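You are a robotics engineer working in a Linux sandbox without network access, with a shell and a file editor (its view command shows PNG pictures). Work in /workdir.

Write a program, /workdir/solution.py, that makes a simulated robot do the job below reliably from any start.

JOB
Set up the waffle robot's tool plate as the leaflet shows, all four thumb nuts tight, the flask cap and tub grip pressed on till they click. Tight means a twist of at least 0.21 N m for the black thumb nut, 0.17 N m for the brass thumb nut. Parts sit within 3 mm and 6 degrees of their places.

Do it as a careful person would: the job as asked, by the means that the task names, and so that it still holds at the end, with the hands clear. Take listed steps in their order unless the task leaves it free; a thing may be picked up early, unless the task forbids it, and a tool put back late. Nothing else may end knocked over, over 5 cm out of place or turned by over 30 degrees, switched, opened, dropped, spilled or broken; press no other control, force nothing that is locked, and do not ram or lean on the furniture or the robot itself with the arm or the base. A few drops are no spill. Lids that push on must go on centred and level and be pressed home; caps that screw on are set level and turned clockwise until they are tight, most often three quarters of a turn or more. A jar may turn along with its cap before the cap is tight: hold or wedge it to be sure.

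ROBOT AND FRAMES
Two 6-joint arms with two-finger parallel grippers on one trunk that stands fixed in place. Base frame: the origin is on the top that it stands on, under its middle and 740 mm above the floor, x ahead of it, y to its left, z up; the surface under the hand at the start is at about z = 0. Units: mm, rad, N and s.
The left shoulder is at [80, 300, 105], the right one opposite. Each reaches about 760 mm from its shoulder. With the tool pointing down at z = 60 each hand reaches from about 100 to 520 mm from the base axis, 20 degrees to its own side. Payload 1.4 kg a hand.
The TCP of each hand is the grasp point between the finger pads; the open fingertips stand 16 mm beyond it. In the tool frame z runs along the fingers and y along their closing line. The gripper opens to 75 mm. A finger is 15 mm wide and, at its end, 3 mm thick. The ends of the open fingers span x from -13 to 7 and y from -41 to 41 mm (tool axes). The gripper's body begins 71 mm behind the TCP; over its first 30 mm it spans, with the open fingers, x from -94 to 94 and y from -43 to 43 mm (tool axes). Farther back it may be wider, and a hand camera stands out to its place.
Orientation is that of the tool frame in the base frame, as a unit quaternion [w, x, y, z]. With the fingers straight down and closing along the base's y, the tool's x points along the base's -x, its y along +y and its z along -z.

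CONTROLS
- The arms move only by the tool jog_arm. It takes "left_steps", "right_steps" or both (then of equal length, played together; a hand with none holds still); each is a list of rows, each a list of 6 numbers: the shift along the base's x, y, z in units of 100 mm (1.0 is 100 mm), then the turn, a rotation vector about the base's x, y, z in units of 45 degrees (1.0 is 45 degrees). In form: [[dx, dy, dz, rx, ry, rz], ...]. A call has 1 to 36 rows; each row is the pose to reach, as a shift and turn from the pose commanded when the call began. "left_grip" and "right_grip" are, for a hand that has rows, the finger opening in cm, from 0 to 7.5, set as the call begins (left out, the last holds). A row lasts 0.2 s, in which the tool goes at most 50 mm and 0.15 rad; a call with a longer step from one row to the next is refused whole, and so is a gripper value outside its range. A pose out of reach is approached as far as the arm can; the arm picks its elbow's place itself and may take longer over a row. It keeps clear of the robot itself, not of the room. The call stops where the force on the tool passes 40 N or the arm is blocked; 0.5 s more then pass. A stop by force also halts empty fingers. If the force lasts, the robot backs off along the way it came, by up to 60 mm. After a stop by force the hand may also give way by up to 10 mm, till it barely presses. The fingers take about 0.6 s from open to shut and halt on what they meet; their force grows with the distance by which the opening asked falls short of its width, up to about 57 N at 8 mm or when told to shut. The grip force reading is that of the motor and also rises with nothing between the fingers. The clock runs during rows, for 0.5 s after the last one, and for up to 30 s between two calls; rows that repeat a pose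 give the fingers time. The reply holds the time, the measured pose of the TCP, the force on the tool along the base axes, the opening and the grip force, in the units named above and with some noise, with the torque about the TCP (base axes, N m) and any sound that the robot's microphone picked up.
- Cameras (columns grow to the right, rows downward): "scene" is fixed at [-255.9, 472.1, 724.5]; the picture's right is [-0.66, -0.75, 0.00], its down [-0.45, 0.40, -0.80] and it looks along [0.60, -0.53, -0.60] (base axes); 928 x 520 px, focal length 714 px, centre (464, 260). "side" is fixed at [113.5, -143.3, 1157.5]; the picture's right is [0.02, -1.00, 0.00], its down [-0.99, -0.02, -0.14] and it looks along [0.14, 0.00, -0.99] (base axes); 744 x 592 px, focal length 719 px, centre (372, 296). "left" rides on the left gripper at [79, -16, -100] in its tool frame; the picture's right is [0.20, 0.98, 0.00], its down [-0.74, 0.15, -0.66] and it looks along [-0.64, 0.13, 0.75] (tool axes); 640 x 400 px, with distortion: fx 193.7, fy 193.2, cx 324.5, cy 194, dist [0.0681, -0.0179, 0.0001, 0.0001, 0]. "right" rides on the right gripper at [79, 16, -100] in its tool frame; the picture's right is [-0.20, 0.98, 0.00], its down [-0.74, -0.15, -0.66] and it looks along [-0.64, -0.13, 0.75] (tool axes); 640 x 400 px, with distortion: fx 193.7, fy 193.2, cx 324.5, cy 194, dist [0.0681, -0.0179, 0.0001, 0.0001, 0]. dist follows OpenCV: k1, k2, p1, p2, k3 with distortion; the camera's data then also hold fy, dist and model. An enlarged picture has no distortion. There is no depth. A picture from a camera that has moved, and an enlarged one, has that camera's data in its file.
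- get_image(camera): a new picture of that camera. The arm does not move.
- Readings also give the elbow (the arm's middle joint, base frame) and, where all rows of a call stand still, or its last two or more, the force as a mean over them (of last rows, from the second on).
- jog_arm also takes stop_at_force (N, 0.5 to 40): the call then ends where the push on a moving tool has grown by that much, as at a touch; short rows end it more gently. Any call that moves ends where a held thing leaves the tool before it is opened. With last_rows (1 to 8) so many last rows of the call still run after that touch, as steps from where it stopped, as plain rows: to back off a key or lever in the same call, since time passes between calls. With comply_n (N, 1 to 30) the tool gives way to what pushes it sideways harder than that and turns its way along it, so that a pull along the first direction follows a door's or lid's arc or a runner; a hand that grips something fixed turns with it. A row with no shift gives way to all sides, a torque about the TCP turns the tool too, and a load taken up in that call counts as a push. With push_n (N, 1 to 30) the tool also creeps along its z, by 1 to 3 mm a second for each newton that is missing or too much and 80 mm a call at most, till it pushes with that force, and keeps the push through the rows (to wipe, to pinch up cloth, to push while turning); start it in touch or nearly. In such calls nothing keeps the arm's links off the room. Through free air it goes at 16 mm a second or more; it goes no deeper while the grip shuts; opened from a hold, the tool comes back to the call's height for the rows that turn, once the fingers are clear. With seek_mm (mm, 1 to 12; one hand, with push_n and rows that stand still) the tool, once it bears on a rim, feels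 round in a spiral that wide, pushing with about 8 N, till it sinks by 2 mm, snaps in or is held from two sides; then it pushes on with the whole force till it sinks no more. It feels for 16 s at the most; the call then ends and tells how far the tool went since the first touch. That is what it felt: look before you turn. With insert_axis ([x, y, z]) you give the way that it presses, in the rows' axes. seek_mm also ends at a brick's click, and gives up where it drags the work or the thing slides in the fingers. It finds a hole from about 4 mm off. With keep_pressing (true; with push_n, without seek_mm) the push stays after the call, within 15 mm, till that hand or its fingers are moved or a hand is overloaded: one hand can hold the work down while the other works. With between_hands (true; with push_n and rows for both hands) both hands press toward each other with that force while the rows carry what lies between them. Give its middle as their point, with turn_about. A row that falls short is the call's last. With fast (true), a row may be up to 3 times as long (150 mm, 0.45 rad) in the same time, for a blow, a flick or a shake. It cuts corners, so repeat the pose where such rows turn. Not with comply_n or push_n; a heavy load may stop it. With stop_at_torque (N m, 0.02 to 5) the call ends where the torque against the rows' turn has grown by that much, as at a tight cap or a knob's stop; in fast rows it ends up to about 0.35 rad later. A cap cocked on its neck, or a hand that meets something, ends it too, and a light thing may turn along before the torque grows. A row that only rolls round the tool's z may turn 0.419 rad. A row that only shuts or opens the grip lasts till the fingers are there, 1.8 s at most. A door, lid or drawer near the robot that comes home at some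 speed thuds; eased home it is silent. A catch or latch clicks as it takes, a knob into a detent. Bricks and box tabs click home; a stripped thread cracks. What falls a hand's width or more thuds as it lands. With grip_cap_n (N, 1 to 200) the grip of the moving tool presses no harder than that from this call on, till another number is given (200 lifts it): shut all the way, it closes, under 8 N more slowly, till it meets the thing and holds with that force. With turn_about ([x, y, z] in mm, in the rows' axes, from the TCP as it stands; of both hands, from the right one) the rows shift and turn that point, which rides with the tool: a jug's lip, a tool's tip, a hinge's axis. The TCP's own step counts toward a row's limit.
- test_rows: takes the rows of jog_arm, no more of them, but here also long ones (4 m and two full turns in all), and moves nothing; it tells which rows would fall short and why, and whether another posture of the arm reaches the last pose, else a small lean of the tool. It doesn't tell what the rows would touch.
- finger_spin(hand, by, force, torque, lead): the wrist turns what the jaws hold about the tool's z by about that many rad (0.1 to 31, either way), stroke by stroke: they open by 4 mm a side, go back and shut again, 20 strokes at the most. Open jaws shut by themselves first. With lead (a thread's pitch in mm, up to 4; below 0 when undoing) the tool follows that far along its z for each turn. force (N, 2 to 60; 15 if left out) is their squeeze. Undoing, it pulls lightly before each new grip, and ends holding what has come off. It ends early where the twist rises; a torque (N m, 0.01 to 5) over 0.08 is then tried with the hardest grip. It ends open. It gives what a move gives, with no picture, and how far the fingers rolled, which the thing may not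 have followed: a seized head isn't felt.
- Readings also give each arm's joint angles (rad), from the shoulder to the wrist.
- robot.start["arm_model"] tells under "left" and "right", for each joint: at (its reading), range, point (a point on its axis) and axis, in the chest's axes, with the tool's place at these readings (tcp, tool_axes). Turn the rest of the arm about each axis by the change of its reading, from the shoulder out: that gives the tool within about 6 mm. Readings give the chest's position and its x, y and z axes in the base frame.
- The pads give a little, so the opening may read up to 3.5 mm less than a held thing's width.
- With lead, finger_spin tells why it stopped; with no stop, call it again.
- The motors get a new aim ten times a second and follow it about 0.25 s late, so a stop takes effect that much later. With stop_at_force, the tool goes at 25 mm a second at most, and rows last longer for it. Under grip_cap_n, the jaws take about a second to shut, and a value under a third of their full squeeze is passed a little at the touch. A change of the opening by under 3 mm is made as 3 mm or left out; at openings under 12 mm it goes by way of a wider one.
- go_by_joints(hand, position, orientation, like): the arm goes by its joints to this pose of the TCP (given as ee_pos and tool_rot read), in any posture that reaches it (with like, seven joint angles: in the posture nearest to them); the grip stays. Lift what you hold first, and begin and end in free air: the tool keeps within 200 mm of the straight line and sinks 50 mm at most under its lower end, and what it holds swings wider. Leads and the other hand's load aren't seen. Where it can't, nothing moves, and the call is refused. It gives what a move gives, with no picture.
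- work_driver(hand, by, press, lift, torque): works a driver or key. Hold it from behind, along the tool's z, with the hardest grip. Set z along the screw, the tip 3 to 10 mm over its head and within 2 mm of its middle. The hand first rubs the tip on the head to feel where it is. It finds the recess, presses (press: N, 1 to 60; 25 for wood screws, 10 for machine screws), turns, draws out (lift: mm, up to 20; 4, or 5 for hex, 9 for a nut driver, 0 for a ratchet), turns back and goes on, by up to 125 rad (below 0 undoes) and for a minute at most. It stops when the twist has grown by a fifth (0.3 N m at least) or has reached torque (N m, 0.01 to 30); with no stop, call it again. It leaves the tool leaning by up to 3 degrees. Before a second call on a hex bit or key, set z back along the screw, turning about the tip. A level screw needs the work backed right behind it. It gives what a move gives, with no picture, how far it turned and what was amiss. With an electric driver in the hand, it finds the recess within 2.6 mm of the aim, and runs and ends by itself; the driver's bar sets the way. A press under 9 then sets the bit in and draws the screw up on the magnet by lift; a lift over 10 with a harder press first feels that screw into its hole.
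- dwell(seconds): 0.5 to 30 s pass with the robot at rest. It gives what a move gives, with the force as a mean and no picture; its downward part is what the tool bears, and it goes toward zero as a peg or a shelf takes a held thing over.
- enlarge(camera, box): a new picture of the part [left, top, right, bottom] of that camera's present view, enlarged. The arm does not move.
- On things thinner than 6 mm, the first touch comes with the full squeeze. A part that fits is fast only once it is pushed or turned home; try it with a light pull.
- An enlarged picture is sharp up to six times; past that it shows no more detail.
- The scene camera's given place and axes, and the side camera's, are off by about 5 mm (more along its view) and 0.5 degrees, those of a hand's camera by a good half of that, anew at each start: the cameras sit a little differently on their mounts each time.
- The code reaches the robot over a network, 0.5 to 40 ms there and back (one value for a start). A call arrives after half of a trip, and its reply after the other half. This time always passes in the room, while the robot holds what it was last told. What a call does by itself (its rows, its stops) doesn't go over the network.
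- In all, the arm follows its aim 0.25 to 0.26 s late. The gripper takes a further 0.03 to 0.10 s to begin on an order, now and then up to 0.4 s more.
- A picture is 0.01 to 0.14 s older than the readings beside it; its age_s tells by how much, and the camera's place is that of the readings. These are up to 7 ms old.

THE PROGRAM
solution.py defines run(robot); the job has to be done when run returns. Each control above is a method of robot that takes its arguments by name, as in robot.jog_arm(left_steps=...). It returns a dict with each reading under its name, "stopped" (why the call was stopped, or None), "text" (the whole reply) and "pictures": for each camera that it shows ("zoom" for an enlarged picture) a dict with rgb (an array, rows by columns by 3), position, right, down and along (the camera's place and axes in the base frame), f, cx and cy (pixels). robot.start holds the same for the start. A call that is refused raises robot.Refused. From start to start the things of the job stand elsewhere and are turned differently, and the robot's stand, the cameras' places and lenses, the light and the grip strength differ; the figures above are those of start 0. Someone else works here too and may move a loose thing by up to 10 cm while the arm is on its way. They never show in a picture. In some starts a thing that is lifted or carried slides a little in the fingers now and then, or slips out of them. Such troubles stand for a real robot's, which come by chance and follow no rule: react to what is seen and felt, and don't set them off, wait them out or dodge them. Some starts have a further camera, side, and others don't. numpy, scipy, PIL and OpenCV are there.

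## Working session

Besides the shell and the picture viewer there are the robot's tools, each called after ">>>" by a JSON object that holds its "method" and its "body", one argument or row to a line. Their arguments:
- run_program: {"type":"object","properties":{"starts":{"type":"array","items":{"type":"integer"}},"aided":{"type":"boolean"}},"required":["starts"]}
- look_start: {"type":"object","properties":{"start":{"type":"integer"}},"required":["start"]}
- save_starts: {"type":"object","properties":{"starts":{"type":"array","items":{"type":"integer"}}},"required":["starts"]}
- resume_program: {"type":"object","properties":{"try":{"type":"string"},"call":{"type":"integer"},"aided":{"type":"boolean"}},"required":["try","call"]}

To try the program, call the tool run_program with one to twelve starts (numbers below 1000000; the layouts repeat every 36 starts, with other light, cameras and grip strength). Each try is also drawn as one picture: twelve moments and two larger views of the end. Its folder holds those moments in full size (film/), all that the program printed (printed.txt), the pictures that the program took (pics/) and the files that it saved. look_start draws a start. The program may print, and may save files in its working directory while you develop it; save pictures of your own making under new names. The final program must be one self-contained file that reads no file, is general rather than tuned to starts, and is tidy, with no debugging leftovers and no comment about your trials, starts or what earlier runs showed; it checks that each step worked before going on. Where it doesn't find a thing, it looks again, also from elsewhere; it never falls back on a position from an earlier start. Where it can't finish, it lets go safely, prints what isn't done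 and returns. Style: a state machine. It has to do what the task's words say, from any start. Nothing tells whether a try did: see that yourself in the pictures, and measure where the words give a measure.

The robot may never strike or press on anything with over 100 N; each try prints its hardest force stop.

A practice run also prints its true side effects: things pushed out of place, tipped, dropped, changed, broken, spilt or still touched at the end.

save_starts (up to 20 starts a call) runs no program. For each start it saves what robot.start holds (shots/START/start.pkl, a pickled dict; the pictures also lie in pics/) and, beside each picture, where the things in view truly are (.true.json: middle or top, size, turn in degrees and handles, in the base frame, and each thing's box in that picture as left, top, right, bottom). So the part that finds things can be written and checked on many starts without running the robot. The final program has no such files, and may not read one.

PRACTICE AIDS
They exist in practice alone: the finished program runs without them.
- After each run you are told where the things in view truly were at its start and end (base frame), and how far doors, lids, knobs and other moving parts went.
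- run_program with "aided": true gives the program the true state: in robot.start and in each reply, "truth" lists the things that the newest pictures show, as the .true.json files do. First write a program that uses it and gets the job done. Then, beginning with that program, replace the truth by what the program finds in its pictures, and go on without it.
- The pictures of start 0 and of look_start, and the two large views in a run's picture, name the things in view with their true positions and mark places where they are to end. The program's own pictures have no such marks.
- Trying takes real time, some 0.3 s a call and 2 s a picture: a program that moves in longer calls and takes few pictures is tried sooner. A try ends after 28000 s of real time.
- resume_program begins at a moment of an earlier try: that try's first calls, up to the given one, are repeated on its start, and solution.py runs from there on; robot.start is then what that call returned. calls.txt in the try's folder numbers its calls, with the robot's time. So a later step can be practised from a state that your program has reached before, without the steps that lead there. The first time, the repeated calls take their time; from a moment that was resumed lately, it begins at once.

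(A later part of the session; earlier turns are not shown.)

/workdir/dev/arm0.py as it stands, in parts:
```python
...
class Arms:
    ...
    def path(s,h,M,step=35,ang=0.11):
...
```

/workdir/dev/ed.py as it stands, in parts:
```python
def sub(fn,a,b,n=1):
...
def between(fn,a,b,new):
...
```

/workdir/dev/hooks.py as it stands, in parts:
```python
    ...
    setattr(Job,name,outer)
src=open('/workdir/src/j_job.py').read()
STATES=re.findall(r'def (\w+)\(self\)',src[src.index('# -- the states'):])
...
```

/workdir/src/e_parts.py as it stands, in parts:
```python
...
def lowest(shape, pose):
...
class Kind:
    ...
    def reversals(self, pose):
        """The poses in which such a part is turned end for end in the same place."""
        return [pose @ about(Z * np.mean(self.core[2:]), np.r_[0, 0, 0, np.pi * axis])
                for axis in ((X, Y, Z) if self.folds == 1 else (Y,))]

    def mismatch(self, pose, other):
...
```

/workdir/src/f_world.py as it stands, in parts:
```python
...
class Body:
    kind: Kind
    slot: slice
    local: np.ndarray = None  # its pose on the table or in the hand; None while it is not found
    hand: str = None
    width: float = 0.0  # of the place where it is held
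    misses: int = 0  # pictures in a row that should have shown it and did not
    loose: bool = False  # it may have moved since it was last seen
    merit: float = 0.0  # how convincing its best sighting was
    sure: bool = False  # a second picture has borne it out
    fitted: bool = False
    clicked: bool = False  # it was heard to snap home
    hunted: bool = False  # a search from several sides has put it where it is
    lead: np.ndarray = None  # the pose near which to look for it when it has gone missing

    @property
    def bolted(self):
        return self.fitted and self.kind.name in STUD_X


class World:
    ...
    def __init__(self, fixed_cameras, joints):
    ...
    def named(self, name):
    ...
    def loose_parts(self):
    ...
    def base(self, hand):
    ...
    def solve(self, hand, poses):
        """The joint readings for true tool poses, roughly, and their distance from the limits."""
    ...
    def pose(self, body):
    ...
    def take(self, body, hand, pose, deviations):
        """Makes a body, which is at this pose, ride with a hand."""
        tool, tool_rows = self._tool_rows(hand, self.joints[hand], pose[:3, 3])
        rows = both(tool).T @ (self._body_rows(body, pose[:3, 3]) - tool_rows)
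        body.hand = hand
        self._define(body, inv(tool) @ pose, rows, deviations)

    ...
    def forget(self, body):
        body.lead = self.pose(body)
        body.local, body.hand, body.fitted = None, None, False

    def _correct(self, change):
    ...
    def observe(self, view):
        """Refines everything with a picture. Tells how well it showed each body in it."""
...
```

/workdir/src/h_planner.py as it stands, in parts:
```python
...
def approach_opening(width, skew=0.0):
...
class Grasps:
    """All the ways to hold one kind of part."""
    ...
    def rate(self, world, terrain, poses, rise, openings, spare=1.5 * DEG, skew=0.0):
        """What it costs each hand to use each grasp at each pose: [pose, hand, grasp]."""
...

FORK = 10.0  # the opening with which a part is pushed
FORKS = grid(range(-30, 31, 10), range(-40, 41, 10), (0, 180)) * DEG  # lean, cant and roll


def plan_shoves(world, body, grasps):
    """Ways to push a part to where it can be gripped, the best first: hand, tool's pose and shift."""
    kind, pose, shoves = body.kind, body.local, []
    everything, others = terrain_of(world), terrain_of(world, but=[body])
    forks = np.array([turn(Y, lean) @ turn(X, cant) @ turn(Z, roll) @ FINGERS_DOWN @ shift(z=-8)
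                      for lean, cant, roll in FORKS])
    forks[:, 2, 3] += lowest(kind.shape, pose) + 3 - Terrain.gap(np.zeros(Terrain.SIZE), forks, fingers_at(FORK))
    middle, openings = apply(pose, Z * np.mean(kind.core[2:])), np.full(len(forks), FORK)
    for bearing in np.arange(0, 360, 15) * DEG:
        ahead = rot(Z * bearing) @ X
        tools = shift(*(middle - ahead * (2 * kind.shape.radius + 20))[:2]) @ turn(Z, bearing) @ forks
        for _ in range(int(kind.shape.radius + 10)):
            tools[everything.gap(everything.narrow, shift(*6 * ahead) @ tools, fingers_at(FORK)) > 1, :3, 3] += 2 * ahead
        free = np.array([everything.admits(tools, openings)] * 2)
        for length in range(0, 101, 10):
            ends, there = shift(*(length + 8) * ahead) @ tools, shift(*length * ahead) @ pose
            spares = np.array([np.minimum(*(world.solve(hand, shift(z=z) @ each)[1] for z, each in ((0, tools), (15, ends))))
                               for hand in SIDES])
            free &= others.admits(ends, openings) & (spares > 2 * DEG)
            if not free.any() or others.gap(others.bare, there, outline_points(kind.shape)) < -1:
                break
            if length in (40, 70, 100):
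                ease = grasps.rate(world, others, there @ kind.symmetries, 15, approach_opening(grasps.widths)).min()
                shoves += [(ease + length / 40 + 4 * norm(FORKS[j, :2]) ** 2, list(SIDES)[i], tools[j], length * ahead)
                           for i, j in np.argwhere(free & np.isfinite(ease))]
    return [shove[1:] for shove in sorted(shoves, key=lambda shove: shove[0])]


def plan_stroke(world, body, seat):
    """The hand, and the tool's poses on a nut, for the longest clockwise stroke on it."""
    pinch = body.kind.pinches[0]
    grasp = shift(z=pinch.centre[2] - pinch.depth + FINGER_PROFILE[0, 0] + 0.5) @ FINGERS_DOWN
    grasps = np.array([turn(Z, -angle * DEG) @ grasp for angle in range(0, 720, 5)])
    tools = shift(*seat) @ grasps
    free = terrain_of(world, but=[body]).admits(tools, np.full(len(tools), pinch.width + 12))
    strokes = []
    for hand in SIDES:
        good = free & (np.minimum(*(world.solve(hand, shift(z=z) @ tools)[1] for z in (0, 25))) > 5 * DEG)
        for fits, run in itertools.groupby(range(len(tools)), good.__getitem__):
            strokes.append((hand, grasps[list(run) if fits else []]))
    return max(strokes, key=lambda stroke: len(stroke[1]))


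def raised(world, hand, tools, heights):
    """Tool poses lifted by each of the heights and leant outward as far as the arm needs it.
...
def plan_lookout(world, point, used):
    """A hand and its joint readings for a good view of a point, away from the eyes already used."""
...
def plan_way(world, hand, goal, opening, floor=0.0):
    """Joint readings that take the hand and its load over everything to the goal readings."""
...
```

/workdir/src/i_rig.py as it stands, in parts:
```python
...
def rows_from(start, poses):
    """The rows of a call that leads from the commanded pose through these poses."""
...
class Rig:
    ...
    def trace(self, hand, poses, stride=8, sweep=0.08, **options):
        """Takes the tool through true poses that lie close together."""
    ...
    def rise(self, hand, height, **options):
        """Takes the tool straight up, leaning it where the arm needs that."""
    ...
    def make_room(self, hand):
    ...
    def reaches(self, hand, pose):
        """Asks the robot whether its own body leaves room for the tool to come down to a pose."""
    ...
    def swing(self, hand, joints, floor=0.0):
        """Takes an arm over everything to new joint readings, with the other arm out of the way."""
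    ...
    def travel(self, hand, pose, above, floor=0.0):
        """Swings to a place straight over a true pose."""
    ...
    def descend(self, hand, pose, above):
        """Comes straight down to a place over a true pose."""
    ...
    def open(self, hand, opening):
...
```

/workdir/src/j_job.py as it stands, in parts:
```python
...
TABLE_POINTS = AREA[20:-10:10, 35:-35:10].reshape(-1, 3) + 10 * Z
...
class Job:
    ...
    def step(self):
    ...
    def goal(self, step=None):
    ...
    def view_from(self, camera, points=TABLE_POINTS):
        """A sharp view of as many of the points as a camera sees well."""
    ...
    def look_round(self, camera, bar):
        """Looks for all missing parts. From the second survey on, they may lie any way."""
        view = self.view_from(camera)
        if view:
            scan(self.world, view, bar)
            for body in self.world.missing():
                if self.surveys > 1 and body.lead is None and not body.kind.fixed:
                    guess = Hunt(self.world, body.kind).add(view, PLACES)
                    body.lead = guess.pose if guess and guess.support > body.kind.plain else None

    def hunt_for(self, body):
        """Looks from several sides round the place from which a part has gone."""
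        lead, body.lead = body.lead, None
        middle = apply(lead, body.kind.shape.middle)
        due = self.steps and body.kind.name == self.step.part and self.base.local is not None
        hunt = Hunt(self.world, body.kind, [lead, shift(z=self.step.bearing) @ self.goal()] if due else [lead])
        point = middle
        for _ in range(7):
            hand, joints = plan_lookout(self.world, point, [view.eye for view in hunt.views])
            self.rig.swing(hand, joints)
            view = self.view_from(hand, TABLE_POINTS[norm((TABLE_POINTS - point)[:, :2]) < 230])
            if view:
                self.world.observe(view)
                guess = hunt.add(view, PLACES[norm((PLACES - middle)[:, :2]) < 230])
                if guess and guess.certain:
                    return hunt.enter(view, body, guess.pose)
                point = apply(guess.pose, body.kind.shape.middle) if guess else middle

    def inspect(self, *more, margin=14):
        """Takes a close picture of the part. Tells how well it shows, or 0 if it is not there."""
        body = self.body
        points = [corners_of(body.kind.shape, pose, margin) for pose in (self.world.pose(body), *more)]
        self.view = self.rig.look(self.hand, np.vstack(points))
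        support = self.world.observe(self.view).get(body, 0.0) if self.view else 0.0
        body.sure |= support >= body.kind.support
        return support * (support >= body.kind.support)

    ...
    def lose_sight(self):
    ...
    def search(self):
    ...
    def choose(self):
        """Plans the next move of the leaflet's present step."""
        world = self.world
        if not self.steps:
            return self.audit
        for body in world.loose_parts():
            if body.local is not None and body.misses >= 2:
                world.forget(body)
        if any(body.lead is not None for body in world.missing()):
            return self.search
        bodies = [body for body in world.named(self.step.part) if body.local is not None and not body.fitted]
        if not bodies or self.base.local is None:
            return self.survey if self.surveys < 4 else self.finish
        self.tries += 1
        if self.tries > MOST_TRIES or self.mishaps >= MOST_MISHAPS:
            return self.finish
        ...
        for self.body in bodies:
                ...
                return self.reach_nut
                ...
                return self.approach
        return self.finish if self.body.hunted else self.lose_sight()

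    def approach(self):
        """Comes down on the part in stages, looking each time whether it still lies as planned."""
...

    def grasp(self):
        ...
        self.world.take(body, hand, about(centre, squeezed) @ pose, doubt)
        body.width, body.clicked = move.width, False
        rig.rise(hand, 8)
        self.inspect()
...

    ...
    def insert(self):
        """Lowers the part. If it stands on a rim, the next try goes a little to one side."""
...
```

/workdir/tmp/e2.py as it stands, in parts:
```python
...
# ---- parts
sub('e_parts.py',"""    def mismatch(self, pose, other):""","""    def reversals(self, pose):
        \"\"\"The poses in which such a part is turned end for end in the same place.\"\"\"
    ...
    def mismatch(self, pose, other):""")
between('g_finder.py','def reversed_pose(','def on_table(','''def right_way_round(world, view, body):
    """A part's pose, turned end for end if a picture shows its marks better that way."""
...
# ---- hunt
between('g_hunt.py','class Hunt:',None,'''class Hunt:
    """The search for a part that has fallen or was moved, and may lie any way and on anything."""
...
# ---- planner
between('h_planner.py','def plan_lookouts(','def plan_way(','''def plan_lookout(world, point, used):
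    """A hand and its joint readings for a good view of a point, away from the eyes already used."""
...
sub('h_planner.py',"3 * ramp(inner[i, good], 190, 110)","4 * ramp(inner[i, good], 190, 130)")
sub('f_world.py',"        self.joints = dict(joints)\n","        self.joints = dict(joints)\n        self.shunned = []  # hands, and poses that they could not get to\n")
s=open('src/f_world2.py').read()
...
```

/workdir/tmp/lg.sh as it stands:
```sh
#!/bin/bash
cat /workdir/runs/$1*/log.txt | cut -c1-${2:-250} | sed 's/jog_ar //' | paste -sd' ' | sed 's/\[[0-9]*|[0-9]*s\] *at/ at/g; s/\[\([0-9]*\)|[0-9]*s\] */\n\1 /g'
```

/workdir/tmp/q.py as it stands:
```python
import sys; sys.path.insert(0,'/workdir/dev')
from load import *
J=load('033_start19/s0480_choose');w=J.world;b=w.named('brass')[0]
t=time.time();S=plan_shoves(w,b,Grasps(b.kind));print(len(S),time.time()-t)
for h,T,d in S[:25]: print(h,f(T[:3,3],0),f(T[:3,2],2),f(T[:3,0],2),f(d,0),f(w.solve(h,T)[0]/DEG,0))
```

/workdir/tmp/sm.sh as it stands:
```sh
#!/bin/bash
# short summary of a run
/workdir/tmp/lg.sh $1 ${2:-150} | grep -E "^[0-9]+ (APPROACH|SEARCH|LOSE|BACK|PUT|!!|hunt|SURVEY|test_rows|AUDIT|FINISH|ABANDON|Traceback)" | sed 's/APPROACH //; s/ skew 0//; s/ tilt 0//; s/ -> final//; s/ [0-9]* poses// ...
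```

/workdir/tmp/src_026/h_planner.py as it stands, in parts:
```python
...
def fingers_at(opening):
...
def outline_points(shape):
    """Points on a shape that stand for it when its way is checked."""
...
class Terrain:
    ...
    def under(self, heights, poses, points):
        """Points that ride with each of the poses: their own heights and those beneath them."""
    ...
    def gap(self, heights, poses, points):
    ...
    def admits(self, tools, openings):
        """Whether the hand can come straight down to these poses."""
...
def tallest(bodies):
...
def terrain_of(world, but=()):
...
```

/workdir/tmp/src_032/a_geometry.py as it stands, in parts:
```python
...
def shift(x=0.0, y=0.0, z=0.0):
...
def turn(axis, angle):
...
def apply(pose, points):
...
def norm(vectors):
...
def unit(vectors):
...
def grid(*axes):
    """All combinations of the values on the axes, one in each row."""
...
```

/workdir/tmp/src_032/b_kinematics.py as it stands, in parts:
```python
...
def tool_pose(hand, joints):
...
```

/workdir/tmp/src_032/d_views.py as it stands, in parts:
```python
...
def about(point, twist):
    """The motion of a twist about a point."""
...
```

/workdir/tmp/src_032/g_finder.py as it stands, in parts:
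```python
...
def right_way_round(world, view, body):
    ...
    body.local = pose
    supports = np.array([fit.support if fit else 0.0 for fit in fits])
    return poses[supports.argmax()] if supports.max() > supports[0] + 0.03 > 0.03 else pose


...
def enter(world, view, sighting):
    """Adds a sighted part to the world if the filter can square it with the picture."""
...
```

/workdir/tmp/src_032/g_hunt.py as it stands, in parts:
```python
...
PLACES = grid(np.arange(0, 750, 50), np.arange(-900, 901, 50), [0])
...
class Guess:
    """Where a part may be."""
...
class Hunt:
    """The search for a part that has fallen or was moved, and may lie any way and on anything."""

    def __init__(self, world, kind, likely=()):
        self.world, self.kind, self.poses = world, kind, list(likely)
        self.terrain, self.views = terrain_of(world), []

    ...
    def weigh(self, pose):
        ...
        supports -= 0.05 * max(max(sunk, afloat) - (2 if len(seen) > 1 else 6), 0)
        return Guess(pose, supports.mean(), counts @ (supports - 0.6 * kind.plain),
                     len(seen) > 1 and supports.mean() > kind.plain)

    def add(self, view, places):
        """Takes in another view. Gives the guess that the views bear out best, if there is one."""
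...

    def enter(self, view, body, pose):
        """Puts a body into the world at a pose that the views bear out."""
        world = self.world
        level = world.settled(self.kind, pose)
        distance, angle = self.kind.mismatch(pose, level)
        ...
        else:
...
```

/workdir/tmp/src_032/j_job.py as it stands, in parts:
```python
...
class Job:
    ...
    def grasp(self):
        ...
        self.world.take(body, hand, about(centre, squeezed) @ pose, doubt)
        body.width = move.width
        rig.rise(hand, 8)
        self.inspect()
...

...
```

```bash
cd /workdir; cat > tmp/e1.py <<'EOF'
import sys; sys.path.insert(0,'/workdir/dev')
from ed import *
between('h_planner.py','FORK = 10.0','def plan_stroke(','''FORK = 10.0  # the opening with which a part is pushed
FORKS = grid(range(-30, 31, 10), range(-40, 41, 10), (0, 180)) * DEG  # the tool's lean, cant and roll


def forks_behind(body, terrain, bearing):
    """Tool poses from which the fingers, a little open, push a part along a bearing."""
    kind, tips, ahead = body.kind, fingers_at(FORK), rot(Z * bearing) @ X
    middle = apply(body.local, Z * np.mean(kind.core[2:]))
    tools = np.array([shift(*middle) @ turn(Z, bearing) @ turn(Y, lean) @ turn(X, cant) @ turn(Z, roll)
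                      @ FINGERS_DOWN @ shift(z=-8) for lean, cant, roll in FORKS])
    tools[:, 2, 3] += lowest(kind.shape, body.local) + 3 - terrain.under(terrain.bare, tools, tips)[0].min(1)
    for _ in range(int(kind.shape.radius + 10)):
        tools[terrain.gap(terrain.narrow, shift(*3 * ahead) @ tools, tips) < 1.2, :3, 3] -= 2 * ahead
    return tools


def plan_shoves(world, body, grasps):
    """Ways to push a part to where it can be gripped, the best first: hand, tool's pose and shift."""
    kind, openings, shoves = body.kind, np.full(len(FORKS), FORK), []
    everything, others = terrain_of(world), terrain_of(world, but=[body])
    for bearing in np.arange(0, 360, 15) * DEG:
        tools, ahead = forks_behind(body, everything, bearing), rot(Z * bearing) @ X
        free = everything.admits(tools, openings)
        for length in range(0, 101, 10):
            ends, there = shift(*length * ahead) @ tools, shift(*(length - 6) * ahead) @ body.local
            spares = [world.solve(hand, np.array([ends, shift(z=15) @ ends]))[1].min(0) for hand in SIDES]
            free = free & others.admits(ends, openings) & (np.array(spares) > 2 * DEG)
            if not free.any() or length and abs(others.gap(others.bare, there, outline_points(kind.shape))) > 2:
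                break
            if length in (40, 70, 100):
                ease = grasps.rate(world, others, there @ kind.symmetries, 15, approach_opening(grasps.widths)).min()
                shoves += [(ease + length / 40 + 4 * norm(FORKS[j, :2]) ** 2, list(SIDES)[i], tools[j], length * ahead)
                           for i, j in np.argwhere(free & np.isfinite(ease))]
    return [shove[1:] for shove in sorted(shoves, key=lambda shove: shove[0])]


''')
sub('j_job.py',"        return self.finish if self.body.hunted else self.lose_sight()","        return self.shove if self.body.hunted else self.lose_sight()")
sub('j_job.py','''    def approach(self):''','''    def shove(self):
        """Pushes a part that cannot be gripped where it lies to a better place."""
        rig, body = self.rig, self.body
        for self.hand, start, way in plan_shoves(self.world, body, self.grasps[body.kind])[:60]:
            if rig.reaches(self.hand, start) and rig.reaches(self.hand, shift(*way) @ start):
                break
        else:
            return self.finish
        behind = inv(body.local) @ start
        rig.travel(self.hand, start, 40, tallest(self.world.loose_parts()))
        rig.open(self.hand, FORK)
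        if self.inspect(margin=40):
            start = shift(*(body.local @ behind - start)[:2, 3]) @ start
            rig.descend(self.hand, start, 0)
            rig.trace(self.hand, [shift(*way * share) @ start for share in np.arange(1, 11) / 10], 5, touching=True)
            rig.rise(self.hand, 40, touching=True)
            body.local = shift(*way) @ body.local
        return self.lose_sight()

    def approach(self):''')
# reversals only into ways that the part can lie
sub('e_parts.py','''        return [pose @ about(Z * np.mean(self.core[2:]), np.r_[0, 0, 0, np.pi * axis])
                for axis in ((X, Y, Z) if self.folds == 1 else (Y,))]
''','''        turned = [pose @ about(Z * np.mean(self.core[2:]), np.r_[0, 0, 0, np.pi * axis])
                  for axis in ((X, Y, Z) if self.folds == 1 else (Y,))]
        return [each for each in turned if each[2, 2] > -0.8 or (X, 180) in self.tumbles]
''') if 0 else None
EOF
python3 tmp/e1.py; python3 tmp/q.py | head -8
```

```text
41 1.8373141288757324
left [138 283 21] [-0.50 0.00 -0.87] [-0.00 -1.00 0.00] [0 70 0] [7 -2 51 -15 7 81]
left [138 293 21] [-0.50 0.00 -0.87] [0.00 1.00 -0.00] [0 70 0] [-18 -1 50 -16 -6 -78]
left [138 283 21] [-0.50 0.00 -0.87] [-0.00 -1.00 0.00] [0 100 0] [7 -2 51 -15 7 81]
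left [138 293 21] [-0.50 0.00 -0.87] [0.00 1.00 -0.00] [0 100 0] [-18 -1 50 -16 -6 -78]
left [138 284 21] [-0.50 0.15 -0.85] [-0.00 -0.98 -0.17] [0 70 0] [-1 -3 50 -13 11 92]
left [138 290 21] [-0.50 0.15 -0.85] [0.00 0.98 0.17] [0 70 0] [-26 3 48 -16 -2 -67]
left [138 295 21] [-0.50 -0.15 -0.85] [0.00 0.98 -0.17] [0 70 0] [-10 -4 50 -14 -10 -90]
```

```bash
cd /workdir; cat > tmp/e1.py <<'EOF'
import sys; sys.path.insert(0,'/workdir/dev')
from ed import *
sub('e_parts.py','''        return [pose @ about(Z * np.mean(self.core[2:]), np.r_[0, 0, 0, np.pi * axis])
                for axis in ((X, Y, Z) if self.folds == 1 else (Y,))]
''','''        turned = [pose @ about(Z * np.mean(self.core[2:]), np.r_[0, 0, 0, np.pi * axis])
                  for axis in ((X, Y, Z) if self.folds == 1 else (Y,))]
        return [each for each in turned if each[2, 2] > -0.7 or (X, 180) in self.tumbles]

    def same_side_up(self, pose, other):
        return ((pose @ self.symmetries)[:, 2, :3] @ other[2, :3]).max() > 0.8
''')
sub('f_world.py','''    lead: np.ndarray = None  # the pose near which to look for it when it has gone missing
''','''    lead: np.ndarray = None  # the pose near which to look for it when it has gone missing
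    fell: bool = False  # it went missing from some height, so it may have turned over
''')
sub('f_world.py','''        body.lead = self.pose(body)
''','''        body.lead = self.pose(body)
        body.fell |= body.hand is not None or lowest(body.kind.shape, body.lead) > PLATE_TOP + 2
''')
sub('f_world.py','''        body.hand = hand
''','''        body.hand, body.fell, body.clicked = hand, False, False
''')
sub('j_job.py',"        body.width, body.clicked = move.width, False\n","        body.width = move.width\n")
sub('g_finder.py','''    supports = np.array([fit.support if fit else 0.0 for fit in fits])
''','''    supports = np.array([fit.support if fit else 0.0 for fit in fits])
    supports -= [0.1 * (not body.fell and not kind.same_side_up(each, pose)) for each in poses]
''')
sub('g_hunt.py','''    def __init__(self, world, kind, likely=()):
        self.world, self.kind, self.poses = world, kind, list(likely)
''','''    def __init__(self, world, body, likely=()):
        self.world, self.body, self.kind, self.poses = world, body, body.kind, list(likely)
''')
sub('g_hunt.py','''        return Guess(pose, supports.mean(), counts @ (supports - 0.6 * kind.plain),
                     len(seen) > 1 and supports.mean() > kind.plain)''','''        overturned = self.body.lead is not None and not kind.same_side_up(pose, self.body.lead)
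        evidence = counts @ (supports - 0.6 * kind.plain - 0.1 * (overturned and not self.body.fell))
        return Guess(pose, supports.mean(), evidence, len(seen) > 1 and supports.mean() > kind.plain)''')
sub('g_hunt.py','''    def enter(self, view, body, pose):
        """Puts a body into the world at a pose that the views bear out."""
        world = self.world
''','''    def enter(self, view, pose):
        """Puts the body into the world at a pose that the views bear out."""
        world, body = self.world, self.body
''')
sub('j_job.py',"Hunt(self.world, body.kind).add","Hunt(self.world, body).add")
between('j_job.py',"        lead, body.lead = body.lead, None\n","    def inspect(",'''        likely = [body.lead]
        if self.steps and body.kind.name == self.step.part and self.base.local is not None:
            likely.append(shift(z=self.step.bearing) @ self.goal())
        hunt = Hunt(self.world, body, likely)
        point = middle = apply(body.lead, body.kind.shape.middle)
        for _ in range(7):
            hand, joints = plan_lookout(self.world, point, [view.eye for view in hunt.views])
            self.rig.swing(hand, joints)
            view = self.view_from(hand, TABLE_POINTS[norm((TABLE_POINTS - point)[:, :2]) < 230])
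            if view:
                self.world.observe(view)
                guess = hunt.add(view, PLACES[norm((PLACES - middle)[:, :2]) < 230])
                if guess and guess.certain:
                    hunt.enter(view, guess.pose)
                    break
                point = apply(guess.pose, body.kind.shape.middle) if guess else middle
        body.lead = None

''')
EOF
python3 tmp/e1.py; cd src; python3 -c "import j_job"; cd ..; grep -n "Hunt(" dev/*.py tmp/*.py | head; echo '{"keep":0,"resume":"033_start19/s0480_choose.pkl","stop":"batter tub"}' > dev/cfg.json
```

```text
tmp/built.py:2371:                    guess = Hunt(self.world, body.kind).add(view, PLACES)
tmp/built.py:2379:        hunt = Hunt(self.world, body.kind, [lead, shift(z=self.step.bearing) @ self.goal()] if due else [lead])
tmp/e1.py:44:sub('j_job.py',"Hunt(self.world, body.kind).add","Hunt(self.world, body).add")
tmp/e1.py:48:        hunt = Hunt(self.world, body, likely)
tmp/e2.py:258:sub('j_job.py',"""                    body.lead = Hunt(self.world, body.kind).add(view, PLACES)
tmp/e2.py:259:""","""                    guess = Hunt(self.world, body.kind).add(view, PLACES)
```

>>> {"method": "resume_program", "body": {
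  "try": "033_start19",
  "call": 480
}}

```text
start 19: the program ran to its end; ended at 760 s after 42 calls; force stops 0; side effects: none; picture: runs/036_start19/film.png
truly, at the start (base frame, mm): fork dock middle [259.0, 473.0, 6.0], turned 70.0 degrees; flask holder middle [478.0, 517.0, 18.0], turned -157.0 degrees; tub cradle middle [190.0, 43.0, 8.0], turned 79.0 degrees; fork body middle [372.0, 638.0, 23.0], turned 64.0 degrees; fork skewer middle [240.0, 681.0, 6.0], turned -76.0 degrees; fork skewer middle [385.0, 742.0, 6.0], turned -61.0 degrees; fork clamp middle [49.0, 495.0, 8.0], turned -143.0 degrees; small flask middle [619.0, -69.0, 46.0], turned 131.0 degrees; small batter tub middle [320.0, -178.0, 23.0], turned -36.0 degrees; corded pull block middle [441.0, 37.0, 16.0], turned 4.0 degrees; oil brush middle [430.0, 137.0, 36.0], turned 137.0 degrees; black thumb nut middle [430.0, 403.0, 8.0], turned 168.0 degrees; black thumb nut middle [521.0, 158.0, 8.0], turned 172.0 degrees; black thumb nut middle [502.0, 323.0, 8.0], turned -106.0 degrees; brass thumb nut middle [137.0, 319.0, 8.0], turned -2.0 degrees; flask cap middle [492.0, 243.0, 9.0], turned -94.0 degrees
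truly, at the end (base frame, mm): fork dock middle [276.0, 375.0, 18.0], turned -90.0 degrees; flask holder middle [279.0, 285.0, 30.0], turned -90.0 degrees; tub cradle middle [315.0, 200.0, 20.0], turned -90.0 degrees; fork body middle [304.0, 375.0, 38.0], turned -90.0 degrees; fork skewer middle [348.0, 394.0, 32.0], turned -90.0 degrees; fork skewer middle [348.0, 356.0, 32.0], turned -90.0 degrees; fork clamp middle [304.0, 375.0, 43.0], turned 90.0 degrees; small flask middle [619.0, -69.0, 46.0], turned 131.0 degrees; small batter tub middle [320.0, -178.0, 23.0], turned -36.0 degrees; corded pull block middle [441.0, 37.0, 16.0], turned 4.0 degrees; oil brush middle [430.0, 137.0, 36.0], turned 137.0 degrees; black thumb nut middle [237.0, 200.0, 30.0], turned 139.0 degrees; black thumb nut middle [237.0, 375.0, 30.0], turned 73.0 degrees; black thumb nut middle [237.0, 285.0, 30.0], turned -24.0 degrees; brass thumb nut middle [137.0, 319.0, 8.0], turned -2.0 degrees; flask cap middle [492.0, 243.0, 9.0], turned -94.0 degrees
Not done: brass nut, batter tub, flask, tub grip, flask cap, oil brush, pull block
real 41 cpu 11 MB 160
```

```bash
cd /workdir; tmp/lg.sh 036 200 | head -40; tmp/sm.sh 036
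```

```text
480 CHOOSE brass nut try 1 missing [] 
480 SHOVE  
481 r 32 [53.5 -761.1 74.0]  -> [201.4 -538.4 305.2] F [1 -2 4] M [0.02 -0.05 0.06] gap 35.1 0.1   t751  at [3.9 -0.2 1.3] 
482 test_rows left hand would fall short: row 25, 26, 27, 28, 29, 30, 31, 32, 33 (row 25: the arm would meet the robot's body; short by 12.0 mm and 0.07 rad; another posture of the arm reach 
483 test_rows left hand would fall short: row 26, 27, 28, 29, 30, 31, 32, 33 (row 26: the arm would meet the robot's body; short by 4.0 mm and 0.017 rad; another posture of the arm reaches t 
484 test_rows left hand would fall short: row 25, 26, 27, 28, 29, 30, 31, 32, 33 (row 25: the arm would meet the robot's body; short by 12.0 mm and 0.07 rad; another posture of the arm reach 
485 test_rows left hand would fall short: row 26, 27, 28, 29, 30, 31, 32, 33 (row 26: the arm would meet the robot's body; short by 4.0 mm and 0.017 rad; another posture of the arm reaches t 
486 test_rows left hand would fall short: row 26, 27, 28, 29, 30, 31, 32, 33 (row 26: the arm would meet the robot's body; short by 12.0 mm and 0.052 rad; another posture of the arm reaches  
487 test_rows left hand would fall short: row 28, 29, 30, 31, 32, 33 (row 28: the arm would meet the robot's body; short by 17.0 mm and 0.332 rad; another posture of the arm reaches the last 
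488 test_rows left hand would fall short: row 25, 26, 27, 28, 29, 30, 31, 32, 33 (row 25: the arm would meet the robot's body; short by 6.0 mm and 0.017 rad; another posture of the arm reach 
489 test_rows left hand would fall short: row 26, 27, 28, 29, 30, 31, 32, 33 (row 26: the arm would meet the robot's body; short by 12.0 mm and 0.052 rad; another posture of the arm reaches  
490 test_rows left hand would fall short: row 28, 29, 30, 31, 32, 33 (row 28: the arm would meet the robot's body; short by 13.0 mm and 0.175 rad; another posture of the arm reaches the last 
491 test_rows left hand would fall short: row 26, 27, 28, 29, 30, 31, 32, 33 (row 26: the arm would meet the robot's body; short by 16.0 mm and 0.017 rad; another posture of the arm reaches  
492 test_rows left hand would fall short: row 25, 26, 27, 28, 29, 30, 31, 32, 33 (row 25: the arm would meet the robot's body; short by 18.0 mm and 0.07 rad; no clear posture reaches the las 
493 test_rows left hand would fall short: row 26, 27, 28, 29, 30, 31, 32, 33 (row 26: the arm would meet the robot's body; short by 16.0 mm and 0.017 rad; another posture of the arm reaches  
494 test_rows left hand would fall short: row 25, 26, 27, 28, 29, 30, 31, 32, 33 (row 25: the arm would meet the robot's body; short by 11.0 mm and 0.035 rad; no clear posture reaches the la 
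495 test_rows left hand would fall short: row 26, 27, 28, 29, 30, 31, 32, 33 (row 26: the arm would meet the robot's body; short by 37.0 mm and 0.14 rad; another posture of the arm reaches t 
496 test_rows left hand would fall short: row 25, 26, 27, 28, 29, 30, 31, 32, 33 (row 25: the arm would meet the robot's body; short by 16.0 mm and 0.14 rad; no clear posture reaches the las 
497 test_rows left hand would fall short: row 23, 24, 25, 26, 27, 28, 29, 30, 31, 32, 33 (row 23: the arm would meet the robot's body; short by 8.0 mm and 0.017 rad; another posture of the a 
498 test_rows left hand would fall short: row 25, 26, 27, 28, 29, 30, 31, 32, 33 (row 25: the arm would meet the robot's body; short by 18.0 mm and 0.07 rad; no clear posture reaches the las 
499 test_rows left hand would fall short: row 27, 28, 29, 30, 31, 32, 33 (row 27: the arm would meet the robot's body; short by 12.0 mm and 0.14 rad; another posture of the arm reaches the l 
500 test_rows left hand would fall short: row 24, 25, 26, 27, 28, 29, 30, 31, 32, 33 (row 24: the arm would meet the robot's body; short by 7.0 mm and 0.035 rad; another posture of the arm r 
501 test_rows left hand would fall short: row 26, 27, 28, 29, 30, 31, 32, 33 (row 26: the arm would meet the robot's body; short by 17.0 mm and 0.087 rad; another posture of the arm reaches  
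502 test_rows left hand would fall short: row 24, 25, 26, 27, 28, 29, 30, 31, 32, 33 (row 24: the arm would meet the robot's body; short by 18.0 mm and 0.105 rad; another posture of the arm  
503 test_rows left hand would fall short: row 26, 27, 28, 29, 30, 31, 32, 33 (row 26: the arm would meet the robot's body; short by 19.0 mm and 0.105 rad; another posture of the arm reaches  
504 test_rows left hand would fall short: row 25, 26, 27, 28, 29, 30, 31, 32, 33 (row 25: the arm would meet the robot's body; short by 11.0 mm and 0.035 rad; no clear posture reaches the la 
505 test_rows left hand would fall short: row 25, 26, 27, 28, 29, 30, 31, 32, 33 (row 25: the arm would meet the robot's body; short by 8.0 mm and 0.017 rad; no clear posture reaches the las 
506 test_rows left hand would fall short: row 27, 28, 29, 30, 31, 32, 33 (row 27: the arm would meet the robot's body; short by 30.0 mm and 0.384 rad; another posture of the arm reaches the  
507 test_rows left hand would fall short: row 27, 28, 29, 30, 31, 32, 33 (row 27: the arm would meet the robot's body; short by 2.0 mm and 0.087 rad; another posture of the arm reaches the l 
508 test_rows left hand would fall short: row 27, 28, 29, 30, 31, 32, 33 (row 27: the arm would meet the robot's body; short by 18.0 mm and 0.052 rad; another posture of the arm reaches the  
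509 test_rows left hand would fall short: row 25, 26, 27, 28, 29, 30, 31, 32, 33 (row 25: the arm would meet the robot's body; short by 7.0 mm and 0.035 rad; another posture of the arm reach 
510 test_rows left hand would fall short: row 24, 25, 26, 27, 28, 29, 30, 31, 32, 33 (row 24: the arm would meet the robot's body; short by 11.0 mm and 0.035 rad; another posture of the arm  
511 test_rows left hand would fall short: row 26, 27, 28, 29, 30, 31, 32, 33 (row 26: the arm would meet the robot's body; short by 37.0 mm and 0.14 rad; another posture of the arm reaches t 
512 test_rows left hand would fall short: row 25, 26, 27, 28, 29, 30, 31, 32, 33 (row 25: the arm would meet the robot's body; short by 16.0 mm and 0.14 rad; no clear posture reaches the las 
513 test_rows left hand would fall short: row 25, 26, 27, 28, 29, 30, 31, 32, 33 (row 25: the arm would meet the robot's body; short by 9.0 mm and 0.035 rad; another posture of the arm reach 
514 test_rows left hand would fall short: row 23, 24, 25, 26, 27, 28, 29, 30, 31, 32, 33 (row 23: the arm would meet the robot's body; short by 8.0 mm and 0.017 rad; another posture of the a 
515 test_rows left hand would fall short: row 24, 25, 26, 27, 28, 29, 30, 31, 32, 33 (row 24: the arm would meet the robot's body; short by 4.0 mm and 0.017 rad; no clear posture reaches the 
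516 test_rows left hand would fall short: row 25, 26, 27, 28, 29, 30, 31, 32, 33 (row 25: the arm would meet the robot's body; short by 6.0 mm and 0.017 rad; another posture of the arm reach 
517 test_rows left hand would fall short: row 26, 27, 28, 29, 30, 31, 32, 33 (row 26: the arm would meet the robot's body; short by 17.0 mm and 0.087 rad; another posture of the arm reaches  
482 test_rows left hand would fall short: row 25, 26, 27, 28, 29, 30, 31, 32, 33 (row 25: the arm wo
483 test_rows left hand would fall short: row 26, 27, 28, 29, 30, 31, 32, 33 (row 26: the arm would 
484 test_rows left hand would fall short: row 25, 26, 27, 28, 29, 30, 31, 32, 33 (row 25: the arm wo
485 test_rows left hand would fall short: row 26, 27, 28, 29, 30, 31, 32, 33 (row 26: the arm would 
486 test_rows left hand would fall short: row 26, 27, 28, 29, 30, 31, 32, 33 (row 26: the arm would 
487 test_rows left hand would fall short: row 28, 29, 30, 31, 32, 33 (row 28: the arm would meet the
488 test_rows left hand would fall short: row 25, 26, 27, 28, 29, 30, 31, 32, 33 (row 25: the arm wo
489 test_rows left hand would fall short: row 26, 27, 28, 29, 30, 31, 32, 33 (row 26: the arm would 
490 test_rows left hand would fall short: row 28, 29, 30, 31, 32, 33 (row 28: the arm would meet the
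491 test_rows left hand would fall short: row 26, 27, 28, 29, 30, 31, 32, 33 (row 26: the arm would 
492 test_rows left hand would fall short: row 25, 26, 27, 28, 29, 30, 31, 32, 33 (row 25: the arm wo
493 test_rows left hand would fall short: row 26, 27, 28, 29, 30, 31, 32, 33 (row 26: the arm would 
494 test_rows left hand would fall short: row 25, 26, 27, 28, 29, 30, 31, 32, 33 (row 25: the arm wo
495 test_rows left hand would fall short: row 26, 27, 28, 29, 30, 31, 32, 33 (row 26: the arm would 
496 test_rows left hand would fall short: row 25, 26, 27, 28, 29, 30, 31, 32, 33 (row 25: the arm wo
497 test_rows left hand would fall short: row 23, 24, 25, 26, 27, 28, 29, 30, 31, 32, 33 (row 23: th
498 test_rows left hand would fall short: row 25, 26, 27, 28, 29, 30, 31, 32, 33 (row 25: the arm wo
499 test_rows left hand would fall short: row 27, 28, 29, 30, 31, 32, 33 (row 27: the arm would meet
500 test_rows left hand would fall short: row 24, 25, 26, 27, 28, 29, 30, 31, 32, 33 (row 24: the ar
501 test_rows left hand would fall short: row 26, 27, 28, 29, 30, 31, 32, 33 (row 26: the arm would 
502 test_rows left hand would fall short: row 24, 25, 26, 27, 28, 29, 30, 31, 32, 33 (row 24: the ar
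503 test_rows left hand would fall short: row 26, 27, 28, 29, 30, 31, 32, 33 (row 26: the arm would 
504 test_rows left hand would fall short: row 25, 26, 27, 28, 29, 30, 31, 32, 33 (row 25: the arm wo
505 test_rows left hand would fall short: row 25, 26, 27, 28, 29, 30, 31, 32, 33 (row 25: the arm wo
506 test_rows left hand would fall short: row 27, 28, 29, 30, 31, 32, 33 (row 27: the arm would meet
507 test_rows left hand would fall short: row 27, 28, 29, 30, 31, 32, 33 (row 27: the arm would meet
508 test_rows left hand would fall short: row 27, 28, 29, 30, 31, 32, 33 (row 27: the arm would meet
509 test_rows left hand would fall short: row 25, 26, 27, 28, 29, 30, 31, 32, 33 (row 25: the arm wo
510 test_rows left hand would fall short: row 24, 25, 26, 27, 28, 29, 30, 31, 32, 33 (row 24: the ar
511 test_rows left hand would fall short: row 26, 27, 28, 29, 30, 31, 32, 33 (row 26: the arm would 
512 test_rows left hand would fall short: row 25, 26, 27, 28, 29, 30, 31, 32, 33 (row 25: the arm wo
513 test_rows left hand would fall short: row 25, 26, 27, 28, 29, 30, 31, 32, 33 (row 25: the arm wo
514 test_rows left hand would fall short: row 23, 24, 25, 26, 27, 28, 29, 30, 31, 32, 33 (row 23: th
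515 test_rows left hand would fall short: row 24, 25, 26, 27, 28, 29, 30, 31, 32, 33 (row 24: the ar
516 test_rows left hand would fall short: row 25, 26, 27, 28, 29, 30, 31, 32, 33 (row 25: the arm wo
517 test_rows left hand would fall short: row 26, 27, 28, 29, 30, 31, 32, 33 (row 26: the arm would 
518 test_rows left hand would fall short: row 24, 25, 26, 27, 28, 29, 30, 31, 32, 33 (row 24: the ar
519 test_rows left hand would fall short: row 26, 27, 28, 29, 30, 31, 32, 33 (row 26: the arm would 
520 test_rows left hand would fall short: row 25, 26, 27, 28, 29, 30, 31, 32, 33 (row 25: the arm wo
521 test_rows left hand would fall short: row 24, 25, 26, 27, 28, 29, 30, 31, 32, 33 (row 24: the ar
522 test_rows left hand would fall short: row 27, 28, 29, 30, 31, 32, 33 (row 27: the arm would meet
522 FINISH cradle [0.2 0.3 -0.3] 0.2 holder [0.2 0.1 -0.2] 0.1 dock [-0.0 0.2 -0.5] 0.3 nut [-0.1 -0
```

```bash
cd /workdir; cat > tmp/s1.py <<'EOF'
w=J.world;rig=J.rig;b=w.named('brass')[0]
def test(hand,poses):
    rig.make_room(hand)
    down = raised(w, hand, poses[0][None], [30, 15, 0])[1][0]
    way = plan_way(w, hand, down[0], OPEN)
    way = np.r_[way[np.linspace(0, len(way) - 1, 20).astype(int)], down,w.solve(hand,np.array(poses))[0]]
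    rows = rows_from(rig.servos[hand].command, [tool_pose(hand, joints) for joints in way])
    t=R.r.test_rows(**{hand + '_steps': rows})['text']
    m=re.search(r'\(row (\d+)',t)
    return int(m[1]) if m else 0
S=plan_shoves(w,b,Grasps(b.kind));E=terrain_of(w)
for h,T,d in S:
    if norm(d)<99: continue
    out=[]
    for back in (0,30,60,90):
        P=[shift(*unit(d)*s)@T for s in np.linspace(-back,100,12)]
        out.append((test(h,P),bool(E.admits(P[0][None],np.array([10.]))[0])))
    log(h,f(T[:3,3],0),f(T[:3,2],2),f(T[:3,0],2),f(d,0),out,test(h,[P[-1]]))
EOF
echo '{"keep":0,"resume":"033_start19/s0480_choose.pkl","script":"/workdir/tmp/s1.py"}' > dev/cfg.json; sed -i 's/grep -E "^\[0-9\]+ (APPROACH|SEARCH|LOSE|BACK|PUT|!!|hunt|SURVEY|test_rows|/grep -E "^[0-9]+ (APPROACH|SEARCH|SHOVE|LOSE|BACK|PUT|!!|hunt|SURVEY|/' tmp/sm.sh; cat tmp/sm.sh
```

```text
#!/bin/bash
# short summary of a run
/workdir/tmp/lg.sh $1 ${2:-150} | grep -E "^[0-9]+ (APPROACH|SEARCH|SHOVE|LOSE|BACK|PUT|!!|hunt|SURVEY|AUDIT|FINISH|ABANDON|Traceback)" | sed 's/APPROACH //; s/ skew 0//; s/ tilt 0//; s/ -> final//; s/ [0-9]* poses//' | cut -c1-${2:-100}
```

>>> {"method": "resume_program", "body": {
  "try": "033_start19",
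  "call": 480
}}

```text
start 19: the program ran to its end; ended at 778 s after 96 calls; force stops 0; side effects: none; picture: runs/037_start19/film.png
truly, at the start (base frame, mm): fork dock middle [259.0, 473.0, 6.0], turned 70.0 degrees; flask holder middle [478.0, 517.0, 18.0], turned -157.0 degrees; tub cradle middle [190.0, 43.0, 8.0], turned 79.0 degrees; fork body middle [372.0, 638.0, 23.0], turned 64.0 degrees; fork skewer middle [240.0, 681.0, 6.0], turned -76.0 degrees; fork skewer middle [385.0, 742.0, 6.0], turned -61.0 degrees; fork clamp middle [49.0, 495.0, 8.0], turned -143.0 degrees; small flask middle [619.0, -69.0, 46.0], turned 131.0 degrees; small batter tub middle [320.0, -178.0, 23.0], turned -36.0 degrees; corded pull block middle [441.0, 37.0, 16.0], turned 4.0 degrees; oil brush middle [430.0, 137.0, 36.0], turned 137.0 degrees; black thumb nut middle [430.0, 403.0, 8.0], turned 168.0 degrees; black thumb nut middle [521.0, 158.0, 8.0], turned 172.0 degrees; black thumb nut middle [502.0, 323.0, 8.0], turned -106.0 degrees; brass thumb nut middle [137.0, 319.0, 8.0], turned -2.0 degrees; flask cap middle [492.0, 243.0, 9.0], turned -94.0 degrees
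truly, at the end (base frame, mm): fork dock middle [276.0, 375.0, 18.0], turned -90.0 degrees; flask holder middle [279.0, 285.0, 30.0], turned -90.0 degrees; tub cradle middle [315.0, 200.0, 20.0], turned -90.0 degrees; fork body middle [304.0, 375.0, 38.0], turned -90.0 degrees; fork skewer middle [348.0, 394.0, 32.0], turned -90.0 degrees; fork skewer middle [348.0, 356.0, 32.0], turned -90.0 degrees; fork clamp middle [304.0, 375.0, 43.0], turned 90.0 degrees; small flask middle [619.0, -69.0, 46.0], turned 131.0 degrees; small batter tub middle [320.0, -178.0, 23.0], turned -36.0 degrees; corded pull block middle [441.0, 37.0, 16.0], turned 4.0 degrees; oil brush middle [430.0, 137.0, 36.0], turned 137.0 degrees; black thumb nut middle [237.0, 200.0, 30.0], turned 139.0 degrees; black thumb nut middle [237.0, 375.0, 30.0], turned 73.0 degrees; black thumb nut middle [237.0, 285.0, 30.0], turned -24.0 degrees; brass thumb nut middle [137.0, 319.0, 8.0], turned -2.0 degrees; flask cap middle [492.0, 243.0, 9.0], turned -94.0 degrees
```

```bash
cd /workdir; cut -d']' -f2- runs/037*/log.txt | sed 's/True/T/g; s/False/F/g' | cut -c1-150 | head -40
```

```text
     jog_ar r 32 [53.5 -761.1 74.0]  -> [201.1 -537.8 305.6] F [1 -2 4] M [0.08 -0.06 0.03] gap 35.1 0.1   t752
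       at [3.6 0.4 1.7]
 left [138 283 21] [-0.50 0.00 -0.87] [-0.00 -1.00 0.00] [0 100 0] [(17, T), (18, T), (18, T), (0, T)] 0
 left [138 293 21] [-0.50 0.00 -0.87] [0.00 1.00 -0.00] [0 100 0] [(18, T), (18, T), (0, T), (0, T)] 17
 left [138 284 21] [-0.50 0.15 -0.85] [-0.00 -0.98 -0.17] [0 100 0] [(17, T), (18, T), (19, T), (0, T)] 0
 left [125 340 21] [-0.43 -0.25 -0.87] [0.50 -0.87 0.00] [50 -87 0] [(17, T), (17, F), (18, F), (22, F)] 17
 left [138 285 22] [-0.50 0.30 -0.81] [-0.00 -0.94 -0.34] [0 100 0] [(18, T), (18, T), (18, T), (23, T)] 0
 left [123 343 21] [-0.36 -0.38 -0.85] [0.49 -0.85 0.17] [50 -87 0] [(17, T), (15, F), (17, F), (22, T)] 17
 left [121 347 22] [-0.28 -0.51 -0.81] [-0.47 0.81 -0.34] [50 -87 0] [(17, T), (18, F), (18, F), (17, T)] 0
 left [122 346 21] [-0.28 -0.51 -0.81] [0.47 -0.81 0.34] [50 -87 0] [(17, T), (16, F), (17, F), (20, T)] 17
 left [131 342 21] [-0.48 -0.13 -0.87] [0.26 -0.97 0.00] [26 -97 0] [(15, T), (17, T), (22, F), (25, T)] 17
 left [138 351 21] [-0.50 0.00 -0.87] [0.00 1.00 0.00] [-0 -100 0] [(18, T), (18, T), (17, T), (0, T)] 18
 left [138 341 21] [-0.50 0.00 -0.87] [-0.00 -1.00 0.00] [-0 -100 0] [(16, T), (0, T), (0, T), (0, T)] 18
 left [129 349 21] [-0.44 -0.27 -0.85] [-0.25 0.95 -0.17] [26 -97 0] [(18, T), (18, F), (18, F), (17, T)] 0
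 left [130 345 21] [-0.44 -0.27 -0.85] [0.25 -0.95 0.17] [26 -97 0] [(16, T), (17, T), (22, F), (25, T)] 17
 left [131 340 21] [-0.52 0.02 -0.85] [0.25 -0.95 -0.17] [26 -97 0] [(18, T), (22, T), (22, F), (25, T)] 18
 left [138 351 21] [-0.50 -0.15 -0.85] [0.00 0.98 -0.17] [-0 -100 0] [(18, T), (18, T), (17, T), (24, T)] 0
 left [138 352 21] [-0.50 0.15 -0.85] [0.00 0.98 0.17] [-0 -100 0] [(18, T), (17, F), (17, T), (0, T)] 0
 left [138 340 21] [-0.50 0.15 -0.85] [-0.00 -0.98 -0.17] [-0 -100 0] [(18, T), (0, T), (0, T), (0, T)] 18
 left [129 350 22] [-0.41 -0.42 -0.81] [-0.24 0.91 -0.34] [26 -97 0] [(17, T), (18, T), (17, F), (17, T)] 0
 left [130 348 21] [-0.41 -0.42 -0.81] [0.24 -0.91 0.34] [26 -97 0] [(16, T), (17, T), (22, F), (25, T)] 17
```

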